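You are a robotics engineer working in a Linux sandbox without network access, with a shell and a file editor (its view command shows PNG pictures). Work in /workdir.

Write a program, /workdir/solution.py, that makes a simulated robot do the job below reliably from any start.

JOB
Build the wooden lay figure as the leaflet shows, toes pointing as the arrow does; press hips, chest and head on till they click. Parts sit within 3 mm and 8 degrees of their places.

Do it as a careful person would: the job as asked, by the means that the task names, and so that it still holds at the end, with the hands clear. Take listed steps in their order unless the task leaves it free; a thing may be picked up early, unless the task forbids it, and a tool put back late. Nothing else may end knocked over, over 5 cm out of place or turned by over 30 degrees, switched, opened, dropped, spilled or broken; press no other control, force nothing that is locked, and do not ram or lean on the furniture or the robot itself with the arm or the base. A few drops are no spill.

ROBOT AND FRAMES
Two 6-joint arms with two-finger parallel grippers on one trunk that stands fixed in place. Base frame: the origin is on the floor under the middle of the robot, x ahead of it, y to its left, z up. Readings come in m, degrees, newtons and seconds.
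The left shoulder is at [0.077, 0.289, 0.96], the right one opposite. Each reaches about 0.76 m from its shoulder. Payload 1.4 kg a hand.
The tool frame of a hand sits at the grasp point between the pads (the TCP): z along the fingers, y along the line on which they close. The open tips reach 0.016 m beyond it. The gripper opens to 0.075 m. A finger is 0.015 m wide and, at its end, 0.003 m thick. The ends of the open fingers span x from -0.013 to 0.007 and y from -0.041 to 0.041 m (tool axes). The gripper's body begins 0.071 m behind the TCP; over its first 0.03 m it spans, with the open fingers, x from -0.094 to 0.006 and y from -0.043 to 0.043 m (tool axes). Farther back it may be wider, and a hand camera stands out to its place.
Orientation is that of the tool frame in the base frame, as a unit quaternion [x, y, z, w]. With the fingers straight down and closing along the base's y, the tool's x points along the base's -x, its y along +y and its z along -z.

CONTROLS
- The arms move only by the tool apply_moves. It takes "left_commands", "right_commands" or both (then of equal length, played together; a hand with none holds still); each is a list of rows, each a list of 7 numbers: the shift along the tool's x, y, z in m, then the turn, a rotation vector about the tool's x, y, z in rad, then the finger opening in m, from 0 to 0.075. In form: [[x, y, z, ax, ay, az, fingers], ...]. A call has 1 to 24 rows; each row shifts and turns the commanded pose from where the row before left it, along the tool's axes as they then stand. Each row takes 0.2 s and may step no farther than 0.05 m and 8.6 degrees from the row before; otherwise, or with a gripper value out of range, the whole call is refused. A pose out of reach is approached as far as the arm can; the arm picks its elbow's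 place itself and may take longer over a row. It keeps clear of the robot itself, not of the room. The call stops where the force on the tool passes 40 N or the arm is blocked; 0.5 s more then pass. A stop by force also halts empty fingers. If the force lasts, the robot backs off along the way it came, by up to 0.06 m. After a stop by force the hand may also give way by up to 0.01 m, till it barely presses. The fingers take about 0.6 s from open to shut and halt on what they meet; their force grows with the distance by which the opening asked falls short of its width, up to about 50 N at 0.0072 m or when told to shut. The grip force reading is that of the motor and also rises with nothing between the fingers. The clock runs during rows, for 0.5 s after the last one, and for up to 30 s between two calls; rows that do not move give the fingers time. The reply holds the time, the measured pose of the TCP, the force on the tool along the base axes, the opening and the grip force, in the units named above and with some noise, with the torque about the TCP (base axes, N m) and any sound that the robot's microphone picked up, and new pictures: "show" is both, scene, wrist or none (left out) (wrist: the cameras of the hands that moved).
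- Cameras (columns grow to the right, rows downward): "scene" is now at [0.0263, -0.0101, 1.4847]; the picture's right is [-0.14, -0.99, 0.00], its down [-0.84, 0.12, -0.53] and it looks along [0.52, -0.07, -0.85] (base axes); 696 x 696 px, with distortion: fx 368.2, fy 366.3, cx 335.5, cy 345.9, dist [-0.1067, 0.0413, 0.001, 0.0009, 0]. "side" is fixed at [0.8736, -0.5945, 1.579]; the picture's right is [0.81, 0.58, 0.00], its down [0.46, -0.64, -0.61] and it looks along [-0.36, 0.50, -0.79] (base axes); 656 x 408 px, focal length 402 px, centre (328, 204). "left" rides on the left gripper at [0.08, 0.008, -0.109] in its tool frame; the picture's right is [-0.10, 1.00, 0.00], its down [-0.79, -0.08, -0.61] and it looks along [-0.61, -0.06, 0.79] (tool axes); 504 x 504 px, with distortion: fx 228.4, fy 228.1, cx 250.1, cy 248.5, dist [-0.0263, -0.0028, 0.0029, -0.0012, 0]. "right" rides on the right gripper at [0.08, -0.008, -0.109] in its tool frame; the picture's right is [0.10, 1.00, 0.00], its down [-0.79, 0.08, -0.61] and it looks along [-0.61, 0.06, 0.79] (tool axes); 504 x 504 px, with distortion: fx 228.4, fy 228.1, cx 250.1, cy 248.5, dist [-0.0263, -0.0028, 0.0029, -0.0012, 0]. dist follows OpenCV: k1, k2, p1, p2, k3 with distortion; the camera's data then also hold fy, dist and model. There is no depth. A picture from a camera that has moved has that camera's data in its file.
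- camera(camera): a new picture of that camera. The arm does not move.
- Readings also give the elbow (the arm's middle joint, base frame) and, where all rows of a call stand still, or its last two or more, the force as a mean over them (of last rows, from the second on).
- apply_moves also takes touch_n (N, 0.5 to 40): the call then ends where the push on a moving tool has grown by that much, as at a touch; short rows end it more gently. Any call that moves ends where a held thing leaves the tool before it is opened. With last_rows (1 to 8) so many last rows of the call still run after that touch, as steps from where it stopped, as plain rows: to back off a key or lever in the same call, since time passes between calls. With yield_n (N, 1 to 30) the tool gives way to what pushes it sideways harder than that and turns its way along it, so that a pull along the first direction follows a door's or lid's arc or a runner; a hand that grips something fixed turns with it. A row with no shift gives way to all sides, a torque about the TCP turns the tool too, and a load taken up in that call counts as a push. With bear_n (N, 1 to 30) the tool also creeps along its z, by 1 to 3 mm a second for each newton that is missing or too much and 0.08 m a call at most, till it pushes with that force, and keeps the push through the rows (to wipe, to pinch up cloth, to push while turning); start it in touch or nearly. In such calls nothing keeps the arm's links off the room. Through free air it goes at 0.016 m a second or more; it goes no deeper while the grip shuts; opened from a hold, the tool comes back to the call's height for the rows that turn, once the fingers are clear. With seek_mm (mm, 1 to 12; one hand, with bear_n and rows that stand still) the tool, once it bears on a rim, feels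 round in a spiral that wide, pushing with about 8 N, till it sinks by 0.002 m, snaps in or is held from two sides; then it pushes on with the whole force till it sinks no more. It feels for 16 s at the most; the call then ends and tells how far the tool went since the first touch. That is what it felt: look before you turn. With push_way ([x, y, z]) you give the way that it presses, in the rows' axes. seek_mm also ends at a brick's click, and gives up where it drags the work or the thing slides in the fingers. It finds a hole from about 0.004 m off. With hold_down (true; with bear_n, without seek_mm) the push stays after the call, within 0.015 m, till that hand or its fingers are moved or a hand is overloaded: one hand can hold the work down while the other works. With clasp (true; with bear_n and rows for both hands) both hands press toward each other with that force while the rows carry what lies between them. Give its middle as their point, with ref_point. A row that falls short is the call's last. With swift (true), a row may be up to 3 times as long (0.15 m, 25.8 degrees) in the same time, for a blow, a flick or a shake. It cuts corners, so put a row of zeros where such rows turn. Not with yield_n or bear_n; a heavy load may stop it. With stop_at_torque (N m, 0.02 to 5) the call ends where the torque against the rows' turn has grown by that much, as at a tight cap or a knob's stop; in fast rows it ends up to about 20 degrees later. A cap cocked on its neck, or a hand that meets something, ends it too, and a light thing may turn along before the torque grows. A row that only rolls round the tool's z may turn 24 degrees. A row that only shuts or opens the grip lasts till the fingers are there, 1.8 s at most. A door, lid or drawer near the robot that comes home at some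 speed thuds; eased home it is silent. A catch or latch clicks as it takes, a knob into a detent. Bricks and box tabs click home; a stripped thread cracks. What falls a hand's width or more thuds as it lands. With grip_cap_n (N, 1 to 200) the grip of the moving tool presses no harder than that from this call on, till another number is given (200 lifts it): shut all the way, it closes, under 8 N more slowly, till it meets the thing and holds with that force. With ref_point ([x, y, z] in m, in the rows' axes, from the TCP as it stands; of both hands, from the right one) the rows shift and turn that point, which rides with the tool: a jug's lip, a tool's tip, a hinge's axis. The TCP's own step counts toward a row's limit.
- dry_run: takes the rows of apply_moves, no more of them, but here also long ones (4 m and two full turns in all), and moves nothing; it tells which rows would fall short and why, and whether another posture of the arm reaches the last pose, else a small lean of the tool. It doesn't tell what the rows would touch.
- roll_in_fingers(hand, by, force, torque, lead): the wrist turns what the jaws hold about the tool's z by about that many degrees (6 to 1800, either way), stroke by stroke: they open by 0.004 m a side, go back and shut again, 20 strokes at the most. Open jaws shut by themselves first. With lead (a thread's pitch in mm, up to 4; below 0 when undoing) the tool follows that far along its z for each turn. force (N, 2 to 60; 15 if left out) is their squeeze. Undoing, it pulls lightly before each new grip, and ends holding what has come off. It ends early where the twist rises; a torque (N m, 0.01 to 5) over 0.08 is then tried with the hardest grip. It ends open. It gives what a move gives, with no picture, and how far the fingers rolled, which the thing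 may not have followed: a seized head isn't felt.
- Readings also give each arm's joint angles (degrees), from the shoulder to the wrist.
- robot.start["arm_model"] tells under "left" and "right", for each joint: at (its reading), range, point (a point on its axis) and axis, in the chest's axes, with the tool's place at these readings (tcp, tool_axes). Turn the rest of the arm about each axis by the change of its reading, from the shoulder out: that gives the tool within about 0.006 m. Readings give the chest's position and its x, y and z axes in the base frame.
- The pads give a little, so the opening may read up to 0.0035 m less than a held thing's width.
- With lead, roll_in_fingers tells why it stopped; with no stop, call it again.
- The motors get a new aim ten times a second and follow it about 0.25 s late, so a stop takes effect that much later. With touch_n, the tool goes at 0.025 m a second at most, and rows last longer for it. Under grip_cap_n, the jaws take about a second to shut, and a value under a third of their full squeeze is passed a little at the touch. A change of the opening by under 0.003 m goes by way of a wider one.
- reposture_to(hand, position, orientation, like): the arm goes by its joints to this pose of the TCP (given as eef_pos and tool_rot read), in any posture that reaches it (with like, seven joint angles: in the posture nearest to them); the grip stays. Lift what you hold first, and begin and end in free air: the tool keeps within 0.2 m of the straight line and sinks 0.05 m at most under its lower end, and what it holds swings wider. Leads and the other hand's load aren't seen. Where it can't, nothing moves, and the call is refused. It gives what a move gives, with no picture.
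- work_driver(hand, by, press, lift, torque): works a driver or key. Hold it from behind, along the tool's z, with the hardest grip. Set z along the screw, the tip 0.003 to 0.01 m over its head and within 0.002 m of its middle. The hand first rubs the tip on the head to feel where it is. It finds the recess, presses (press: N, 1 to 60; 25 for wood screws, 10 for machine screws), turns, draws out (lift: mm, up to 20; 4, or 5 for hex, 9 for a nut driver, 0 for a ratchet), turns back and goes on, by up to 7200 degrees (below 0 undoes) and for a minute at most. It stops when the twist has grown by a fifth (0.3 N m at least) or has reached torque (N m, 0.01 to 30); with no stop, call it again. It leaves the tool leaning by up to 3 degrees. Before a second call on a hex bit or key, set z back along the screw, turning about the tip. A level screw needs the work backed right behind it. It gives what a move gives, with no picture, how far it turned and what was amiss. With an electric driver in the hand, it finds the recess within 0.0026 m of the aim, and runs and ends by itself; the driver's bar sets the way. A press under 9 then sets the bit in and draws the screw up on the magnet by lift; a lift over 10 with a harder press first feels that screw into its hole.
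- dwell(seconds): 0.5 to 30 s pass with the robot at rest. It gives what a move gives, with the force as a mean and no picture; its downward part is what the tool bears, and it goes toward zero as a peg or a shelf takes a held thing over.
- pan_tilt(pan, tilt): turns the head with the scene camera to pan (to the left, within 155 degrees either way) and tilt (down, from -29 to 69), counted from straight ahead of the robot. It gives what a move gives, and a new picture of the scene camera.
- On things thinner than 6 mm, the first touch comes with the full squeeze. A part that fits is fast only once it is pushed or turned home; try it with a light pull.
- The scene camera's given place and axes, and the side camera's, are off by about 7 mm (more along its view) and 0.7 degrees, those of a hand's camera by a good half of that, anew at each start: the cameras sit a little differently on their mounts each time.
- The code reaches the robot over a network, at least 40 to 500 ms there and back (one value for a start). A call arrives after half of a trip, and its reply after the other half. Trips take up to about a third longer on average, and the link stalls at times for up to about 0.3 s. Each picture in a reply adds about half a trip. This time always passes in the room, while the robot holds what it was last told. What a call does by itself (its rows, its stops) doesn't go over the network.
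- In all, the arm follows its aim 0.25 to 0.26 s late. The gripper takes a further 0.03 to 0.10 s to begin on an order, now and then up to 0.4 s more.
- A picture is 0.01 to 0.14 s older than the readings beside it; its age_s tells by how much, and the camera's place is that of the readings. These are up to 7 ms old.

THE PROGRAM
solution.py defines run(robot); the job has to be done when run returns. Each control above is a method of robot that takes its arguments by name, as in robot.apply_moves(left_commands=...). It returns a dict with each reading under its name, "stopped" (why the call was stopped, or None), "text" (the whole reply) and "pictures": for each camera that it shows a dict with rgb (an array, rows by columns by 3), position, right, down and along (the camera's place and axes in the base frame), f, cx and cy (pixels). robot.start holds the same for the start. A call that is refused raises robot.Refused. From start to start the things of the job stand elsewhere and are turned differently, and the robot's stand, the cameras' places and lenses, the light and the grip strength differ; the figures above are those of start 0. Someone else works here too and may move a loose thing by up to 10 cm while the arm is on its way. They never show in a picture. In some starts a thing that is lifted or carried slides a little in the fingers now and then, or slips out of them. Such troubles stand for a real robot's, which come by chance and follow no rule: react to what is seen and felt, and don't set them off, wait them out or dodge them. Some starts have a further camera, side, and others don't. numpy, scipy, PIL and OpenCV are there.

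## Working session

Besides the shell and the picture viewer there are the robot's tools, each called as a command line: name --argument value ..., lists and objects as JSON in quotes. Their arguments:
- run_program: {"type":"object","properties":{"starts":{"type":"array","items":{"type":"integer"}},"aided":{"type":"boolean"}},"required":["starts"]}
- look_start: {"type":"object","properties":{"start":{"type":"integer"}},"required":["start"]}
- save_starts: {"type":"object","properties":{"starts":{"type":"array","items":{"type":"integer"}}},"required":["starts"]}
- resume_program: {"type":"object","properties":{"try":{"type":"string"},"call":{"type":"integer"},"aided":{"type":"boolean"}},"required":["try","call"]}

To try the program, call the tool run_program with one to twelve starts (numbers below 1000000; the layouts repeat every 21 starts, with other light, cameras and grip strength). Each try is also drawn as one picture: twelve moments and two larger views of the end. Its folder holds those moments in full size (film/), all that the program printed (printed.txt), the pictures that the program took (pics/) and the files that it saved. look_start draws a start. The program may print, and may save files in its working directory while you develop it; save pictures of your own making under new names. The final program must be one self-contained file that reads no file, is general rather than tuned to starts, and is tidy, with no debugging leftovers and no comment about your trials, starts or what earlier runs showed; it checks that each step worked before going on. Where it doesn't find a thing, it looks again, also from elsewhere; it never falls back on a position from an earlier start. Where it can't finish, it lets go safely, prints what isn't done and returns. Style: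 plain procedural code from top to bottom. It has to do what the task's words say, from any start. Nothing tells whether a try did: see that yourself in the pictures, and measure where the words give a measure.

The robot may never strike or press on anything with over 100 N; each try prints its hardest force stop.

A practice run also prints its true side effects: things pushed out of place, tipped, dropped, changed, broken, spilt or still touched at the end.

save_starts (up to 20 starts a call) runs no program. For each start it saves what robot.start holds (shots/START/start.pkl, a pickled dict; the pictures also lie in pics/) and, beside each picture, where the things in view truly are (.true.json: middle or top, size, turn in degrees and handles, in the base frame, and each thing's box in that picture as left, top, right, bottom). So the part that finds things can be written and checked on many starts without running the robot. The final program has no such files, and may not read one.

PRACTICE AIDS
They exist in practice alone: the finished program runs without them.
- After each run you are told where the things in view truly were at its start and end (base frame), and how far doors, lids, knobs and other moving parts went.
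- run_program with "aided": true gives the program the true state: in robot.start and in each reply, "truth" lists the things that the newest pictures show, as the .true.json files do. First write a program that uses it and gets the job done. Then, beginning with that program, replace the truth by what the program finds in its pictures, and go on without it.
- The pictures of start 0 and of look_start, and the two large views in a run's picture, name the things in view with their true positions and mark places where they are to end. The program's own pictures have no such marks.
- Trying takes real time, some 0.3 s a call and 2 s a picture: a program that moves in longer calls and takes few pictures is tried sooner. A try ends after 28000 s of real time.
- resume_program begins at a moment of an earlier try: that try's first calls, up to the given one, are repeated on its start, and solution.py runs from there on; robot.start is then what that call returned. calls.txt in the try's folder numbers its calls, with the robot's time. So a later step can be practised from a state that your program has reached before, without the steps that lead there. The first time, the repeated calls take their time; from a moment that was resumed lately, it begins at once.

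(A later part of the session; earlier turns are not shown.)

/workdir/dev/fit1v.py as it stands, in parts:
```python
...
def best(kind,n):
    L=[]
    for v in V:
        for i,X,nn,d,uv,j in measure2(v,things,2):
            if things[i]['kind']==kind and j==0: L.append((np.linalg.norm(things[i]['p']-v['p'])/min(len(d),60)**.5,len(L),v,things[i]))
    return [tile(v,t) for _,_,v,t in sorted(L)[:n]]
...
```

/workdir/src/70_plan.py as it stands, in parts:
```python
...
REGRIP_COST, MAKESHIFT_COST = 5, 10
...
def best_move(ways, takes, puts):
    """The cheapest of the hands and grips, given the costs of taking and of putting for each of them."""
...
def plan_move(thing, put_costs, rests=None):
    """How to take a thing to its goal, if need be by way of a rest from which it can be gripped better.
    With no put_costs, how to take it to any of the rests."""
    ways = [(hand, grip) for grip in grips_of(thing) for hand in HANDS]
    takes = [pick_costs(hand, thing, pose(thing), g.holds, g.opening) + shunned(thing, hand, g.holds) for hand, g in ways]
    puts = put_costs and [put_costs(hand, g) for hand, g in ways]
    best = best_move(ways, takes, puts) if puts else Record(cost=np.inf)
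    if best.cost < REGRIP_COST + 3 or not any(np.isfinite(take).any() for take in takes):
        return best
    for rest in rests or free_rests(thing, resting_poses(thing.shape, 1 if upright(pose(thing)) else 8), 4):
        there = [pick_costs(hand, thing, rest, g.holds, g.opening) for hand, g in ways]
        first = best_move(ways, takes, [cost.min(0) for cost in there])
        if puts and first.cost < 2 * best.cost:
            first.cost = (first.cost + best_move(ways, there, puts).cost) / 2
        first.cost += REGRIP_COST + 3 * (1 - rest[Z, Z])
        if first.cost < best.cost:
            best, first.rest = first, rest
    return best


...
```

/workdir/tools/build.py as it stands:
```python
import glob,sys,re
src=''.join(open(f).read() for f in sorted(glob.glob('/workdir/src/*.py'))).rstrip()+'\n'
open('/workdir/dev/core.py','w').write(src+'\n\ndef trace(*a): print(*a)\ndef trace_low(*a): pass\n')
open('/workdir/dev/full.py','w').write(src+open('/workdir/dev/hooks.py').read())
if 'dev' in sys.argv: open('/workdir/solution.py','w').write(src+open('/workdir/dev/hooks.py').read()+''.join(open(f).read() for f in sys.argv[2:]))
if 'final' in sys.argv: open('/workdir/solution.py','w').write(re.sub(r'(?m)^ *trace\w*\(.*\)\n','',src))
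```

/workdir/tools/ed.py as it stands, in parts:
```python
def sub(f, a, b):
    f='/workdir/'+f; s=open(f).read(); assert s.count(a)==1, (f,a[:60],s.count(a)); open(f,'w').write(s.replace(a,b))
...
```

```bash
cd /tmp/rp; export OMP_NUM_THREADS=1; (timeout 150 python -u /workdir/dev/ks.py 15 > /tmp/ks_a.txt 2>&1 &  timeout 150 python -u /workdir/dev/ks.py 5 v > /tmp/ks_b.txt 2>&1; wait); cat /tmp/ks_a.txt | cut -c1-500; grep -E "^(pick|SETBACK|CAUGHT|drag|make_room|press with)" /tmp/ks_b.txt | cut -c1-120 | tail -22
```

```text
15 cpu 66 sim 1443 18 [ 0.5  -0.04] stan:l6R foot:l4 foot:l10R foot:l4 shin:r1 shin:l1 knee:l3 knee:l3 thig:r1 thig:l1 hips:r3 Pr25 wais:r3 ches:r8 Pr35 head:r3 Pr35 uppe:l1 uppe:r1 fore:r1 fore:r6R fore:l1 hand:r6R hand:l2 hand:r11R hand:r11
pick hand@[0.44, 0.3, 0.739] lean0 left cost 11.1 tilt 0 REST
pick hand@[0.44, 0.3, 0.739] lean0 left cost 11.1 tilt 0 REST
pick hand@[0.44, 0.3, 0.739] lean0 left cost 11.1 tilt 0 REST
pick hand@[0.44, 0.3, 0.739] lean0 left cost 11.1 tilt 0 REST
pick hand@[0.44, 0.3, 0.739] lean0 left cost 11.1 tilt 0 REST
pick hand@[0.44, 0.3, 0.739] lean0 left cost 11.1 tilt 0 REST
pick hand@[0.44, 0.3, 0.739] lean0 left cost 11.1 tilt 0 REST
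pick hand@[0.44, 0.3, 0.739] lean0 left cost 11.1 tilt 0 REST
pick hand@[0.44, 0.3, 0.739] lean0 left cost 11.1 tilt 0 REST
pick hand@[0.44, 0.3, 0.739] lean0 left cost 11.1 tilt 0 REST
pick hand@[0.44, 0.3, 0.739] lean0 left cost 11.1 tilt 0 REST
pick hand@[0.44, 0.3, 0.739] lean0 left cost 11.1 tilt 0 REST
pick hand@[0.44, 0.3, 0.739] lean0 left cost 11.1 tilt 0 REST
pick hand@[0.44, 0.3, 0.739] lean0 left cost 11.1 tilt 0 REST
pick hand@[0.44, 0.3, 0.739] lean0 left cost 11.1 tilt 0 REST
pick hand@[0.44, 0.3, 0.739] lean0 left cost 11.1 tilt 0 REST
pick hand@[0.44, 0.3, 0.739] lean0 left cost 11.1 tilt 0 REST
pick hand@[0.44, 0.3, 0.739] lean0 left cost 11.1 tilt 0 REST
pick hand@[0.44, 0.3, 0.739] lean0 left cost 11.1 tilt 0 REST
pick hand@[0.44, 0.3, 0.739] lean0 left cost 11.1 tilt 0 REST
pick hand@[0.44, 0.3, 0.739] lean0 left cost 11.1 tilt 0 REST
pick hand@[0.44, 0.3, 0.739] lean0 left cost 11.1 tilt 0 REST
```

```bash
cd /workdir; python - <<'E'
import sys; sys.path.insert(0,'tools')
from ed import *
sub('src/70_plan.py','''    if best.cost < REGRIP_COST + 3 or not any(np.isfinite(take).any() for take in takes):
        return best
''','''    direct = best.cost
    if direct < REGRIP_COST + 3 or not any(np.isfinite(take).any() for take in takes):
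        return best
''')
sub('src/70_plan.py','''        if puts and first.cost < 2 * best.cost:
            first.cost = (first.cost + best_move(ways, there, puts).cost) / 2
''','''        second = best_move(ways, there, puts).cost if puts else first.cost
        first.cost = (first.cost + second) / 2 if second < direct - 3 else np.inf
''')
E
python tools/build.py; cd /tmp/rp; export OMP_NUM_THREADS=1; (timeout 200 python -u /workdir/dev/ks.py 16 > /tmp/ks_a.txt 2>&1 &  timeout 200 python -u /workdir/dev/ks.py 5 > /tmp/ks_b.txt 2>&1; wait); cat /tmp/ks_a.txt /tmp/ks_b.txt | cut -c1-500; cd /workdir; python tools/build.py dev; python -m pyflakes solution.py 2>&1 | head
```

```text
16 cpu 99 sim 1553 18 [0.42 0.  ] stan:l6R foot:l9R foot:r4 DRAGfoot@[0.194, 0.109, 0. foot:l7 shin:r1 shin:r1 knee:l3 knee:r3 thig:r1 thig:l1 hips:r3 Pr20 wais:r3 ches:l9R ches:r4 Pr30 DRAGhead@[0.805, -0.208, 0 head:r9R head:l2 Pl30 uppe:r1 uppe:r7R uppe:l1 fore:r1 fore:l1 hand:r2 hand:r7R hand:l2
5 cpu 43 sim 1308 18 foot:r3 foot:l4 shin:l1 shin:l1 knee:l3 knee:r3 thig:l1 thig:l1 hips:r4 Pl25 wais:r3 ches:l5 Pl35 head:r4 Pl35 uppe:r1 uppe:l1 fore:r1 fore:l1 hand:r3 hand:r11R hand:l11
python3.13: No module named pyflakes
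```

run_program --starts '[8,10,11,12,13,14,16,17,18,19]'

```text
start 8: the program ran to its end; ended at 3151 s after 1394 calls; force stops 0; side effects: none; picture: runs/028_start8/film.png
truly, at the start (base frame, m): figure stand middle [0.656, 0.095, 0.82], turned -93.0 degrees; waist ball middle [0.636, -0.192, 0.746], turned 34.0 degrees; wooden foot middle [0.531, 0.348, 0.745], turned -23.0 degrees; wooden shin middle [0.487, 0.243, 0.763], turned 8.0 degrees; knee ball middle [0.415, 0.261, 0.746], turned -138.0 degrees; wooden thigh middle [0.447, 0.326, 0.766], turned 45.0 degrees; wooden upper arm middle [0.701, -0.25, 0.76], turned -118.0 degrees; wooden forearm middle [0.759, -0.118, 0.756], turned -89.0 degrees; wooden hand middle [0.558, -0.41, 0.753], turned 120.0 degrees; wooden foot middle [0.544, -0.045, 0.745], turned 132.0 degrees; wooden shin middle [0.423, -0.113, 0.763], turned 135.0 degrees; knee ball middle [0.48, 0.032, 0.746], turned 2.0 degrees; wooden thigh middle [0.49, -0.008, 0.766], turned -72.0 degrees; wooden upper arm middle [0.463, -0.507, 0.751], turned 180.0 degrees; wooden forearm middle [0.687, -0.2, 0.756], turned 130.0 degrees; wooden hand middle [0.511, -0.419, 0.753], turned 152.0 degrees
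truly, at the end (base frame, m): figure stand middle [0.572, 0.059, 0.82], turned -92.0 degrees; waist ball middle [0.573, 0.059, 0.926], turned 92.0 degrees; wooden foot middle [0.562, 0.041, 0.765], turned -92.0 degrees; wooden shin middle [0.572, 0.077, 0.796], turned -40.0 degrees; knee ball middle [0.572, 0.077, 0.828], turned 146.0 degrees; wooden thigh middle [0.572, 0.077, 0.862], turned -25.0 degrees; wooden upper arm middle [0.702, -0.25, 0.76], turned -118.0 degrees; wooden forearm middle [0.76, -0.118, 0.756], turned -89.0 degrees; wooden hand middle [0.559, -0.41, 0.753], turned 120.0 degrees; wooden foot middle [0.564, 0.077, 0.765], turned -91.0 degrees; wooden shin middle [0.571, 0.041, 0.796], turned -166.0 degrees; knee ball middle [0.571, 0.041, 0.828], turned 36.0 degrees; wooden thigh middle [0.571, 0.041, 0.862], turned -84.0 degrees; wooden upper arm middle [0.463, -0.507, 0.751], turned 180.0 degrees; wooden forearm middle [0.688, -0.2, 0.756], turned 130.0 degrees; wooden hand middle [0.512, -0.418, 0.753], turned 152.0 degrees
Setback: the left arm cannot reach
Setback: the fingers do not get to the knee
Setback: the left arm cannot reach
Setback: no hand can press on the chest
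Setback: no hand can press on the chest
Setback: no hand can press on the chest
Setback: the left arm cannot reach
Setback: the left arm cannot reach
EXC _Timeout()

start 10: the program ran to its end; ended at 2383 s after 915 calls; force stops 0; side effects: none; picture: runs/028_start10/film.png
truly, at the start (base frame, m): figure stand middle [0.419, -0.057, 0.82], turned -133.0 degrees; waist ball middle [0.407, -0.51, 0.74], turned 68.0 degrees; wooden foot middle [0.579, -0.049, 0.745], turned -50.0 degrees; wooden shin middle [0.611, -0.114, 0.763], turned -31.0 degrees; knee ball middle [0.497, 0.119, 0.746], turned 149.0 degrees; wooden thigh middle [0.439, 0.199, 0.766], turned -127.0 degrees; wooden upper arm middle [0.502, 0.068, 0.76], turned -170.0 degrees; wooden forearm middle [0.497, -0.344, 0.756], turned -162.0 degrees; wooden hand middle [0.63, -0.212, 0.753], turned -144.0 degrees; wooden foot middle [0.555, 0.027, 0.745], turned -163.0 degrees; wooden shin middle [0.618, 0.212, 0.763], turned -95.0 degrees; knee ball middle [0.506, 0.325, 0.746], turned 180.0 degrees; wooden thigh middle [0.542, 0.194, 0.766], turned 162.0 degrees; wooden upper arm middle [0.627, -0.176, 0.76], turned 119.0 degrees; wooden forearm middle [0.381, -0.46, 0.756], turned -3.0 degrees; wooden hand middle [0.476, -0.507, 0.745], turned -153.0 degrees
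truly, at the end (base frame, m): figure stand middle [0.423, -0.005, 0.82], turned -82.0 degrees; waist ball middle [0.423, -0.005, 0.926], turned -164.0 degrees; wooden foot middle [0.417, -0.023, 0.765], turned -83.0 degrees; wooden shin middle [0.426, -0.022, 0.796], turned -5.0 degrees; knee ball middle [0.426, -0.023, 0.828], turned 180.0 degrees; wooden thigh middle [0.426, -0.023, 0.862], turned -142.0 degrees; wooden upper arm middle [0.417, 0.042, 1.002], turned -143.0 degrees; wooden forearm middle [0.432, -0.069, 1.036], turned -119.0 degrees; wooden hand middle [0.434, -0.084, 1.064], turned -76.0 degrees; wooden foot middle [0.412, 0.012, 0.765], turned -81.0 degrees; wooden shin middle [0.421, 0.013, 0.796], turned -123.0 degrees; knee ball middle [0.421, 0.013, 0.828], turned 113.0 degrees; wooden thigh middle [0.421, 0.013, 0.862], turned 138.0 degrees; wooden upper arm middle [0.429, -0.051, 1.002], turned 62.0 degrees; wooden forearm middle [0.415, 0.06, 1.036], turned 13.0 degrees; wooden hand middle [0.412, 0.075, 1.064], turned -76.0 degrees
Setback: the fingers do not get to the knee
Setback: the left arm has no free way
Setback: the chest is not where it should be
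The figure is built.

start 11: the program ran to its end; ended at 2055 s after 804 calls; force stops 0; side effects: none; picture: runs/028_start11/film.png
truly, at the start (base frame, m): figure stand middle [0.575, -0.12, 0.82], turned -180.0 degrees; waist ball middle [0.607, -0.582, 0.737], turned -65.0 degrees; wooden foot middle [0.381, 0.269, 0.745], turned 55.0 degrees; wooden shin middle [0.4, -0.178, 0.763], turned 178.0 degrees; knee ball middle [0.446, -0.073, 0.746], turned -123.0 degrees; wooden thigh middle [0.563, 0.18, 0.766], turned 20.0 degrees; wooden upper arm middle [0.593, -0.335, 0.76], turned 143.0 degrees; wooden forearm middle [0.444, -0.158, 0.756], turned 4.0 degrees; wooden hand middle [0.458, -0.363, 0.753], turned 96.0 degrees; wooden foot middle [0.674, -0.215, 0.745], turned -10.0 degrees; wooden shin middle [0.453, -0.119, 0.763], turned 152.0 degrees; knee ball middle [0.625, 0.124, 0.746], turned -36.0 degrees; wooden thigh middle [0.404, 0.084, 0.766], turned -72.0 degrees; wooden upper arm middle [0.615, -0.494, 0.76], turned -15.0 degrees; wooden forearm middle [0.366, -0.514, 0.756], turned -3.0 degrees; wooden hand middle [0.368, -0.378, 0.753], turned -104.0 degrees
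truly, at the end (base frame, m): figure stand middle [0.421, -0.003, 0.82], turned -90.0 degrees; waist ball middle [0.421, -0.003, 0.926], turned 66.0 degrees; wooden foot middle [0.412, -0.022, 0.765], turned -88.0 degrees; wooden shin middle [0.421, 0.015, 0.796], turned -145.0 degrees; knee ball middle [0.421, -0.021, 0.828], turned 175.0 degrees; wooden thigh middle [0.421, 0.015, 0.862], turned -9.0 degrees; wooden upper arm middle [0.421, 0.044, 1.002], turned 178.0 degrees; wooden forearm middle [0.42, 0.062, 1.036], turned 5.0 degrees; wooden hand middle [0.421, -0.083, 1.064], turned -90.0 degrees; wooden foot middle [0.412, 0.016, 0.765], turned -94.0 degrees; wooden shin middle [0.421, -0.021, 0.796], turned 144.0 degrees; knee ball middle [0.421, 0.015, 0.828], turned -53.0 degrees; wooden thigh middle [0.421, -0.021, 0.862], turned -41.0 degrees; wooden upper arm middle [0.421, -0.05, 1.002], turned 5.0 degrees; wooden forearm middle [0.422, -0.068, 1.036], turned 42.0 degrees; wooden hand middle [0.42, 0.078, 1.064], turned -92.0 degrees
Setback: the waist is not where it should be
Setback: the right arm has no free way
Setback: the left arm has no free way
Setback: the left arm has no free way
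Setback: the left arm has no free way
The figure is built.

start 12: the program ran to its end; ended at 2465 s after 934 calls; force stops 0; side effects: lf hand0 on the floor; picture: runs/028_start12/film.png
truly, at the start (base frame, m): figure stand middle [0.407, 0.089, 0.82], turned 41.0 degrees; waist ball middle [0.542, -0.007, 0.746], turned -73.0 degrees; wooden foot middle [0.515, 0.369, 0.745], turned -157.0 degrees; wooden shin middle [0.43, 0.459, 0.763], turned 109.0 degrees; knee ball middle [0.529, 0.156, 0.746], turned 20.0 degrees; wooden thigh middle [0.497, 0.245, 0.766], turned -83.0 degrees; wooden upper arm middle [0.547, 0.069, 0.76], turned 103.0 degrees; wooden forearm middle [0.399, -0.371, 0.736], turned -2.0 degrees; wooden hand middle [0.679, -0.171, 0.753], turned 49.0 degrees; wooden foot middle [0.41, 0.369, 0.745], turned 29.0 degrees; wooden shin middle [0.33, 0.463, 0.763], turned -179.0 degrees; knee ball middle [0.372, 0.297, 0.746], turned -7.0 degrees; wooden thigh middle [0.46, 0.359, 0.766], turned 144.0 degrees; wooden upper arm middle [0.415, -0.243, 0.76], turned 75.0 degrees; wooden forearm middle [0.435, -0.377, 0.747], turned 164.0 degrees; wooden hand middle [0.521, -0.299, 0.753], turned -55.0 degrees
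truly, at the end (base frame, m): figure stand middle [0.409, -0.002, 0.82], turned 87.0 degrees; waist ball middle [0.409, -0.002, 0.926], turned -70.0 degrees; wooden foot middle [0.419, 0.016, 0.765], turned 89.0 degrees; wooden shin middle [0.41, 0.016, 0.796], turned 20.0 degrees; wooden thigh middle [0.408, -0.02, 0.862], turned -144.0 degrees; wooden upper arm middle [0.41, 0.045, 1.002], turned 125.0 degrees; wooden forearm middle [0.41, 0.063, 1.036], turned 123.0 degrees; wooden hand middle [0.247, -0.443, 0.015], turned 41.0 degrees; wooden foot middle [0.418, -0.021, 0.765], turned 83.0 degrees; wooden shin middle [0.408, -0.02, 0.796], turned -146.0 degrees; knee ball middle [0.408, -0.02, 0.828], turned 66.0 degrees; wooden thigh middle [0.41, 0.016, 0.862], turned 98.0 degrees; wooden upper arm middle [0.408, -0.049, 1.002], turned 95.0 degrees; wooden forearm middle [0.408, -0.067, 1.036], turned 179.0 degrees; wooden hand middle [0.407, -0.082, 1.064], turned 86.0 degrees; hip block middle [0.409, -0.002, 0.918], turned -92.0 degrees
Setback: the foot is not where it should be
Setback: the right arm has no free way
Setback: the right arm has no free way
Setback: the right arm has no free way
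Setback: the hand is not where it should be
Setback: the hand cannot be found
Setback: the hand cannot be found
Setback: the hand cannot be found
Setback: the hand cannot be found
Not done: a hand is not on

start 13: the program ran to its end; ended at 2332 s after 1039 calls; force stops 0; side effects: none; picture: runs/028_start13/film.png
truly, at the start (base frame, m): figure stand middle [0.424, -0.026, 0.82], turned -85.0 degrees; waist ball middle [0.449, -0.316, 0.746], turned -2.0 degrees; wooden foot middle [0.408, 0.293, 0.745], turned -54.0 degrees; wooden shin middle [0.546, 0.263, 0.763], turned 7.0 degrees; knee ball middle [0.513, 0.382, 0.746], turned -61.0 degrees; wooden thigh middle [0.559, 0.335, 0.766], turned -136.0 degrees; wooden upper arm middle [0.427, 0.152, 0.76], turned 140.0 degrees; wooden forearm middle [0.646, -0.417, 0.756], turned -78.0 degrees; wooden hand middle [0.539, -0.2, 0.753], turned 19.0 degrees; wooden foot middle [0.476, 0.155, 0.745], turned 138.0 degrees; wooden shin middle [0.556, 0.18, 0.763], turned -73.0 degrees; knee ball middle [0.658, 0.186, 0.746], turned 55.0 degrees; wooden thigh middle [0.605, 0.256, 0.766], turned 23.0 degrees; wooden upper arm middle [0.588, -0.391, 0.76], turned 105.0 degrees; wooden forearm middle [0.428, -0.391, 0.756], turned -116.0 degrees; wooden hand middle [0.655, -0.386, 0.753], turned -25.0 degrees
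truly, at the end (base frame, m): figure stand middle [0.426, -0.035, 0.82], turned -76.0 degrees; waist ball middle [0.426, -0.036, 0.926], turned 133.0 degrees; wooden foot middle [0.412, -0.019, 0.765], turned -79.0 degrees; wooden shin middle [0.421, -0.018, 0.796], turned -39.0 degrees; knee ball middle [0.421, -0.018, 0.828], turned -124.0 degrees; wooden thigh middle [0.421, -0.018, 0.862], turned 176.0 degrees; wooden upper arm middle [0.417, 0.011, 1.002], turned 155.0 degrees; wooden forearm middle [0.413, 0.028, 1.036], turned -76.0 degrees; wooden hand middle [0.41, 0.043, 1.064], turned -79.0 degrees; wooden foot middle [0.422, -0.055, 0.765], turned -77.0 degrees; wooden shin middle [0.43, -0.053, 0.796], turned -45.0 degrees; knee ball middle [0.43, -0.053, 0.828], turned 104.0 degrees; wooden thigh middle [0.43, -0.053, 0.862], turned -43.0 degrees; wooden upper arm middle [0.436, -0.082, 1.002], turned 165.0 degrees; wooden forearm middle [0.439, -0.099, 1.036], turned -85.0 degrees; wooden hand middle [0.442, -0.114, 1.064], turned -78.0 degrees
Setback: the knee did not find its rod
Setback: the waist is not where it should be
Setback: the right arm has no free way
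The figure is built.

start 14: the program ran to its end; ended at 2228 s after 950 calls; force stops 0; side effects: lf hand0 on the floor; picture: runs/028_start14/film.png
truly, at the start (base frame, m): figure stand middle [0.509, -0.048, 0.82], turned 74.0 degrees; waist ball middle [0.574, -0.458, 0.741], turned 144.0 degrees; wooden foot middle [0.458, 0.065, 0.745], turned 124.0 degrees; wooden shin middle [0.525, 0.291, 0.763], turned 143.0 degrees; knee ball middle [0.309, -0.042, 0.746], turned -16.0 degrees; wooden thigh middle [0.595, 0.077, 0.766], turned -63.0 degrees; wooden upper arm middle [0.457, -0.459, 0.751], turned 8.0 degrees; wooden forearm middle [0.317, -0.175, 0.756], turned -63.0 degrees; wooden hand middle [0.594, -0.413, 0.753], turned 102.0 degrees; wooden foot middle [0.329, 0.138, 0.745], turned 46.0 degrees; wooden shin middle [0.357, 0.062, 0.763], turned 75.0 degrees; knee ball middle [0.553, 0.233, 0.746], turned 79.0 degrees; wooden thigh middle [0.556, 0.153, 0.766], turned -168.0 degrees; wooden upper arm middle [0.599, -0.154, 0.76], turned 53.0 degrees; wooden hand middle [0.54, -0.174, 0.753], turned -81.0 degrees; hip block middle [0.425, -0.167, 0.767], turned -3.0 degrees
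truly, at the end (base frame, m): figure stand middle [0.408, -0.04, 0.82], turned 91.0 degrees; waist ball middle [0.407, -0.04, 0.926], turned -137.0 degrees; wooden foot middle [0.417, -0.058, 0.765], turned 91.0 degrees; wooden shin middle [0.407, -0.022, 0.796], turned 112.0 degrees; knee ball middle [0.408, -0.058, 0.828], turned 46.0 degrees; wooden thigh middle [0.408, -0.058, 0.862], turned -112.0 degrees; wooden upper arm middle [0.407, 0.007, 1.002], turned -18.0 degrees; wooden forearm middle [0.407, 0.025, 1.036], turned -22.0 degrees; wooden hand middle [0.27, -0.45, 0.015], turned 72.0 degrees; wooden foot middle [0.416, -0.022, 0.765], turned 91.0 degrees; wooden shin middle [0.408, -0.058, 0.796], turned 56.0 degrees; knee ball middle [0.407, -0.022, 0.828], turned 9.0 degrees; wooden thigh middle [0.407, -0.022, 0.862], turned 165.0 degrees; wooden upper arm middle [0.408, -0.087, 1.002], turned 54.0 degrees; wooden forearm middle [0.408, -0.105, 1.036], turned 107.0 degrees; wooden hand middle [0.408, -0.12, 1.064], turned -93.0 degrees
Setback: the left arm cannot reach
Setback: the right arm has no free way
Setback: the right arm has no free way
Setback: the right arm has no free way
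Setback: the right arm has no free way
Setback: the right arm has no free way
Setback: the right arm has no free way
Setback: the right arm has no free way
Setback: the hand is not where it should be
Not done: a hand is not on

start 16: the program ran to its end; ended at 1115 s after 404 calls; force stops 0; side effects: none; picture: runs/028_start16/film.png
truly, at the start (base frame, m): figure stand middle [0.443, 0.004, 0.82], turned -34.0 degrees; waist ball middle [0.504, -0.155, 0.746], turned -30.0 degrees; wooden foot middle [0.198, 0.12, 0.745], turned 152.0 degrees; wooden shin middle [0.473, 0.2, 0.763], turned 28.0 degrees; knee ball middle [0.527, 0.124, 0.746], turned 30.0 degrees; wooden thigh middle [0.224, 0.074, 0.766], turned -70.0 degrees; wooden upper arm middle [0.622, -0.195, 0.76], turned -114.0 degrees; wooden forearm middle [0.545, -0.036, 0.756], turned 71.0 degrees; wooden hand middle [0.49, -0.196, 0.753], turned 163.0 degrees; wooden foot middle [0.378, 0.095, 0.745], turned 98.0 degrees; wooden shin middle [0.389, 0.21, 0.763], turned 44.0 degrees; knee ball middle [0.572, 0.14, 0.746], turned -157.0 degrees; wooden thigh middle [0.301, 0.025, 0.766], turned 126.0 degrees; wooden upper arm middle [0.77, -0.111, 0.76], turned -57.0 degrees; wooden forearm middle [0.631, -0.274, 0.756], turned -39.0 degrees; wooden hand middle [0.566, -0.156, 0.753], turned 101.0 degrees
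truly, at the end (base frame, m): figure stand middle [0.418, 0.012, 0.82], turned -97.0 degrees; waist ball middle [0.504, -0.155, 0.746], turned -30.0 degrees; wooden foot middle [0.198, 0.121, 0.745], turned 152.0 degrees; wooden shin middle [0.473, 0.2, 0.763], turned 28.0 degrees; knee ball middle [0.527, 0.124, 0.746], turned 30.0 degrees; wooden thigh middle [0.343, 0.276, 0.766], turned -38.0 degrees; wooden upper arm middle [0.622, -0.195, 0.76], turned -114.0 degrees; wooden forearm middle [0.545, -0.036, 0.756], turned 71.0 degrees; wooden hand middle [0.49, -0.196, 0.753], turned 163.0 degrees; wooden foot middle [0.408, -0.007, 0.765], turned -89.0 degrees; wooden shin middle [0.389, 0.21, 0.763], turned 42.0 degrees; knee ball middle [0.572, 0.14, 0.746], turned -157.0 degrees; wooden thigh middle [0.301, 0.025, 0.766], turned 126.0 degrees; wooden upper arm middle [0.77, -0.111, 0.76], turned -57.0 degrees; wooden forearm middle [0.631, -0.274, 0.756], turned -39.0 degrees; wooden hand middle [0.566, -0.156, 0.753], turned 101.0 degrees
Setback: the mounted foot cannot be gripped
Setback: the left arm did not arrive
Setback: the left arm did not arrive
Setback: the left arm did not arrive
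Setback: the left arm did not arrive
Setback: no grip takes the foot to its place
Setback: the left arm did not arrive
Setback: no grip takes the foot to its place
Not done: a foot is not on; a foot may not sit right; a shin is not on; a shin is not on; a knee is not on; a knee is not on; a thigh is not on; a thigh is not on; a hips is not on; a waist is not on; a chest is not on; a head is not on; a upper arm is not on; a upper arm is not on; a forearm is not on; a forearm is not on; a hand is not on; a hand is not on

start 17: the program ran to its end; ended at 1761 s after 682 calls; force stops 0; side effects: lf hand1 is still touched; picture: runs/028_start17/film.png
truly, at the start (base frame, m): figure stand middle [0.513, -0.134, 0.82], turned 80.0 degrees; waist ball middle [0.426, -0.334, 0.746], turned -2.0 degrees; wooden foot middle [0.365, -0.114, 0.745], turned 58.0 degrees; wooden shin middle [0.626, -0.132, 0.763], turned -18.0 degrees; knee ball middle [0.371, 0.033, 0.746], turned -29.0 degrees; wooden thigh middle [0.566, 0.277, 0.766], turned 115.0 degrees; wooden upper arm middle [0.403, -0.045, 0.76], turned 90.0 degrees; wooden forearm middle [0.389, -0.529, 0.756], turned -127.0 degrees; wooden hand middle [0.434, -0.544, 0.753], turned 68.0 degrees; wooden foot middle [0.598, 0.03, 0.745], turned -25.0 degrees; wooden shin middle [0.645, -0.061, 0.763], turned -76.0 degrees; knee ball middle [0.404, 0.337, 0.737], turned 13.0 degrees; wooden thigh middle [0.58, 0.131, 0.766], turned -121.0 degrees; wooden upper arm middle [0.469, -0.571, 0.751], turned 54.0 degrees; wooden forearm middle [0.579, -0.375, 0.756], turned 112.0 degrees; wooden hand middle [0.436, -0.414, 0.753], turned -56.0 degrees
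truly, at the end (base frame, m): figure stand middle [0.468, -0.001, 0.82], turned 89.0 degrees; waist ball middle [0.47, 0.0, 0.925], turned 47.0 degrees; wooden foot middle [0.477, -0.019, 0.765], turned 89.0 degrees; wooden shin middle [0.467, -0.02, 0.796], turned 6.0 degrees; knee ball middle [0.467, -0.02, 0.828], turned -4.0 degrees; wooden thigh middle [0.467, 0.017, 0.862], turned 73.0 degrees; wooden upper arm middle [0.477, 0.046, 1.001], turned 97.0 degrees; wooden forearm middle [0.48, 0.064, 1.035], turned 119.0 degrees; wooden hand middle [0.434, -0.544, 0.753], turned 68.0 degrees; wooden foot middle [0.476, 0.016, 0.765], turned 85.0 degrees; wooden shin middle [0.468, 0.017, 0.796], turned -106.0 degrees; knee ball middle [0.467, 0.017, 0.828], turned -53.0 degrees; wooden thigh middle [0.467, -0.02, 0.862], turned -102.0 degrees; wooden upper arm middle [0.476, -0.048, 1.001], turned 63.0 degrees; wooden forearm middle [0.479, -0.066, 1.035], turned 129.0 degrees; wooden hand middle [0.48, -0.087, 1.075], turned 86.0 degrees
Setback: the fingers do not get to the foot
Setback: the right arm cannot reach
Setback: the right arm cannot reach
Setback: the right arm cannot reach
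Setback: the right arm cannot reach
Setback: the right arm cannot reach
Setback: the right arm cannot reach
Setback: the right arm cannot reach
Setback: the right arm cannot reach
Setback: the right arm cannot reach
Setback: the right arm cannot reach
Setback: the right arm cannot reach
Not done: a hand is not on; a hand is not on; a joint of the trunk has not clicked

start 18: the program ran to its end; ended at 2749 s after 1132 calls; force stops 0; side effects: lf hand0 on the floor; picture: runs/028_start18/film.png
truly, at the start (base frame, m): figure stand middle [0.55, 0.104, 0.82], turned 147.0 degrees; waist ball middle [0.48, -0.398, 0.746], turned -31.0 degrees; wooden foot middle [0.409, 0.108, 0.745], turned 179.0 degrees; wooden shin middle [0.351, -0.061, 0.763], turned -148.0 degrees; knee ball middle [0.476, 0.398, 0.746], turned 22.0 degrees; wooden thigh middle [0.533, 0.424, 0.766], turned 56.0 degrees; wooden upper arm middle [0.531, -0.284, 0.76], turned -147.0 degrees; wooden forearm middle [0.361, 0.008, 0.756], turned -104.0 degrees; wooden hand middle [0.64, -0.299, 0.753], turned -81.0 degrees; wooden foot middle [0.625, -0.098, 0.745], turned -45.0 degrees; wooden shin middle [0.413, 0.028, 0.763], turned 154.0 degrees; knee ball middle [0.416, 0.211, 0.746], turned -77.0 degrees; wooden thigh middle [0.393, 0.299, 0.766], turned 158.0 degrees; wooden upper arm middle [0.359, -0.153, 0.76], turned -101.0 degrees; wooden forearm middle [0.396, -0.219, 0.756], turned 72.0 degrees; wooden hand middle [0.512, -0.066, 0.753], turned 12.0 degrees
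truly, at the end (base frame, m): figure stand middle [0.508, 0.037, 0.82], turned 90.0 degrees; waist ball middle [0.508, 0.038, 0.926], turned 96.0 degrees; wooden foot middle [0.517, 0.021, 0.765], turned 94.0 degrees; wooden shin middle [0.508, 0.019, 0.796], turned -81.0 degrees; knee ball middle [0.508, 0.055, 0.828], turned -53.0 degrees; wooden thigh middle [0.507, 0.055, 0.862], turned -5.0 degrees; wooden upper arm middle [0.508, -0.01, 1.002], turned -133.0 degrees; wooden forearm middle [0.509, -0.028, 1.036], turned -131.0 degrees; wooden hand middle [-0.129, 0.278, 0.006], turned -58.0 degrees; wooden foot middle [0.516, 0.055, 0.765], turned 87.0 degrees; wooden shin middle [0.507, 0.056, 0.796], turned 99.0 degrees; knee ball middle [0.508, 0.019, 0.828], turned -81.0 degrees; wooden thigh middle [0.508, 0.019, 0.862], turned 130.0 degrees; wooden upper arm middle [0.507, 0.085, 1.002], turned -45.0 degrees; wooden forearm middle [0.507, 0.103, 1.036], turned 131.0 degrees; wooden hand middle [0.508, -0.043, 1.064], turned 91.0 degrees
Setback: the shin did not find its rod
Setback: the hand is held too awkwardly
Setback: the hand is held too awkwardly
Setback: the hand is held too awkwardly
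Setback: the hand is not where it should be
Setback: the hand cannot be found
Setback: the hand cannot be found
Setback: the hand cannot be found
Setback: the hand cannot be found
Not done: a hand is not on

start 19: the program ran to its end; ended at 1910 s after 791 calls; force stops 0; side effects: lf head on the floor; picture: runs/028_start19/film.png
truly, at the start (base frame, m): figure stand middle [0.581, -0.057, 0.82], turned 175.0 degrees; waist ball middle [0.735, -0.102, 0.746], turned 132.0 degrees; wooden foot middle [0.675, 0.13, 0.745], turned -175.0 degrees; wooden shin middle [0.406, -0.035, 0.763], turned -158.0 degrees; knee ball middle [0.439, 0.053, 0.746], turned -26.0 degrees; wooden thigh middle [0.488, 0.366, 0.766], turned -7.0 degrees; wooden upper arm middle [0.467, -0.381, 0.76], turned 131.0 degrees; wooden forearm middle [0.577, -0.397, 0.756], turned 110.0 degrees; wooden hand middle [0.496, -0.201, 0.753], turned -34.0 degrees; wooden foot middle [0.622, 0.132, 0.745], turned -127.0 degrees; wooden shin middle [0.514, 0.258, 0.763], turned 80.0 degrees; knee ball middle [0.676, 0.212, 0.746], turned -74.0 degrees; wooden thigh middle [0.44, 0.155, 0.766], turned 1.0 degrees; wooden upper arm middle [0.421, -0.139, 0.76], turned 122.0 degrees; wooden forearm middle [0.438, -0.203, 0.756], turned -77.0 degrees; wooden hand middle [0.553, -0.35, 0.753], turned 33.0 degrees
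truly, at the end (base frame, m): figure stand middle [0.538, 0.036, 0.82], turned -93.0 degrees; waist ball middle [0.538, 0.035, 0.926], turned 159.0 degrees; wooden foot middle [0.528, 0.017, 0.765], turned -93.0 degrees; wooden shin middle [0.537, 0.017, 0.796], turned -128.0 degrees; knee ball middle [0.537, 0.018, 0.828], turned -38.0 degrees; wooden thigh middle [0.539, 0.053, 0.862], turned -56.0 degrees; wooden upper arm middle [0.467, -0.381, 0.76], turned 130.0 degrees; wooden forearm middle [0.577, -0.397, 0.756], turned 110.0 degrees; wooden hand middle [0.496, -0.201, 0.753], turned -34.0 degrees; wooden foot middle [0.53, 0.054, 0.765], turned -91.0 degrees; wooden shin middle [0.539, 0.054, 0.796], turned 64.0 degrees; knee ball middle [0.539, 0.054, 0.828], turned -100.0 degrees; wooden thigh middle [0.536, 0.018, 0.862], turned -16.0 degrees; wooden upper arm middle [0.421, -0.139, 0.76], turned 122.0 degrees; wooden forearm middle [0.438, -0.203, 0.756], turned -77.0 degrees; wooden hand middle [0.553, -0.35, 0.753], turned 33.0 degrees
Setback: the right arm cannot reach
Setback: the head is held too awkwardly
Setback: the head is held too awkwardly
Setback: the head is held too awkwardly
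Setback: the head is not where it should be
Setback: the head cannot be found
Setback: the head cannot be found
Setback: the head cannot be found
Setback: the head cannot be found
Not done: a head is not on; a upper arm is not on; a upper arm is not on; a forearm is not on; a forearm is not on; a hand is not on; a hand is not on
```

```bash
cd /workdir; ls; wc -l src/*.py; ls runs | tail -15; cat tools/g.sh tools/tr.sh
```

```text
dev
log
pics
runs
shots
solution.py
src
start0
tools
view
   126 src/10_head.py
    87 src/20_parts.py
    90 src/30_arm.py
   157 src/40_filter.py
   285 src/50_measure.py
    38 src/55_mat.py
   194 src/57_recognise.py
   120 src/60_space.py
   189 src/65_motion.py
   179 src/70_plan.py
   193 src/75_survey.py
   391 src/80_act.py
   126 src/90_run.py
  2175 total
026_start5
026_start6
026_start7
026_start9
027_start7
028_start10
028_start11
028_start12
028_start13
028_start14
028_start16
028_start17
028_start18
028_start19
028_start8
#!/bin/bash
# tools/g.sh RUN FROM TO [grep -v pattern]
awk -v a=$2 -v b=$3 '{n=substr($0,2,4)+0} n>=a && n<=b' /workdir/runs/$1/log/trace.txt | grep -Ev "${4:-stock| found }" | sed -E 's/ cpu *[0-9]+//; s/ +/ /g; s/^\[ ?/[/' | uniq | cut -c1-${W:-140}
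#!/bin/bash
# tools/tr.sh RUN [grep -v pattern] : compact trace
for d in /workdir/runs/$1*; do echo "== $(basename $d)"; grep -Ev "${2:- fit | settle | lower |mouth }" $d/log/trace.txt | sed -E 's/ cpu *[0-9]+//; s/ +/ /g' | cut -c1-${W:-150} | tail -${N:-200}; done
```

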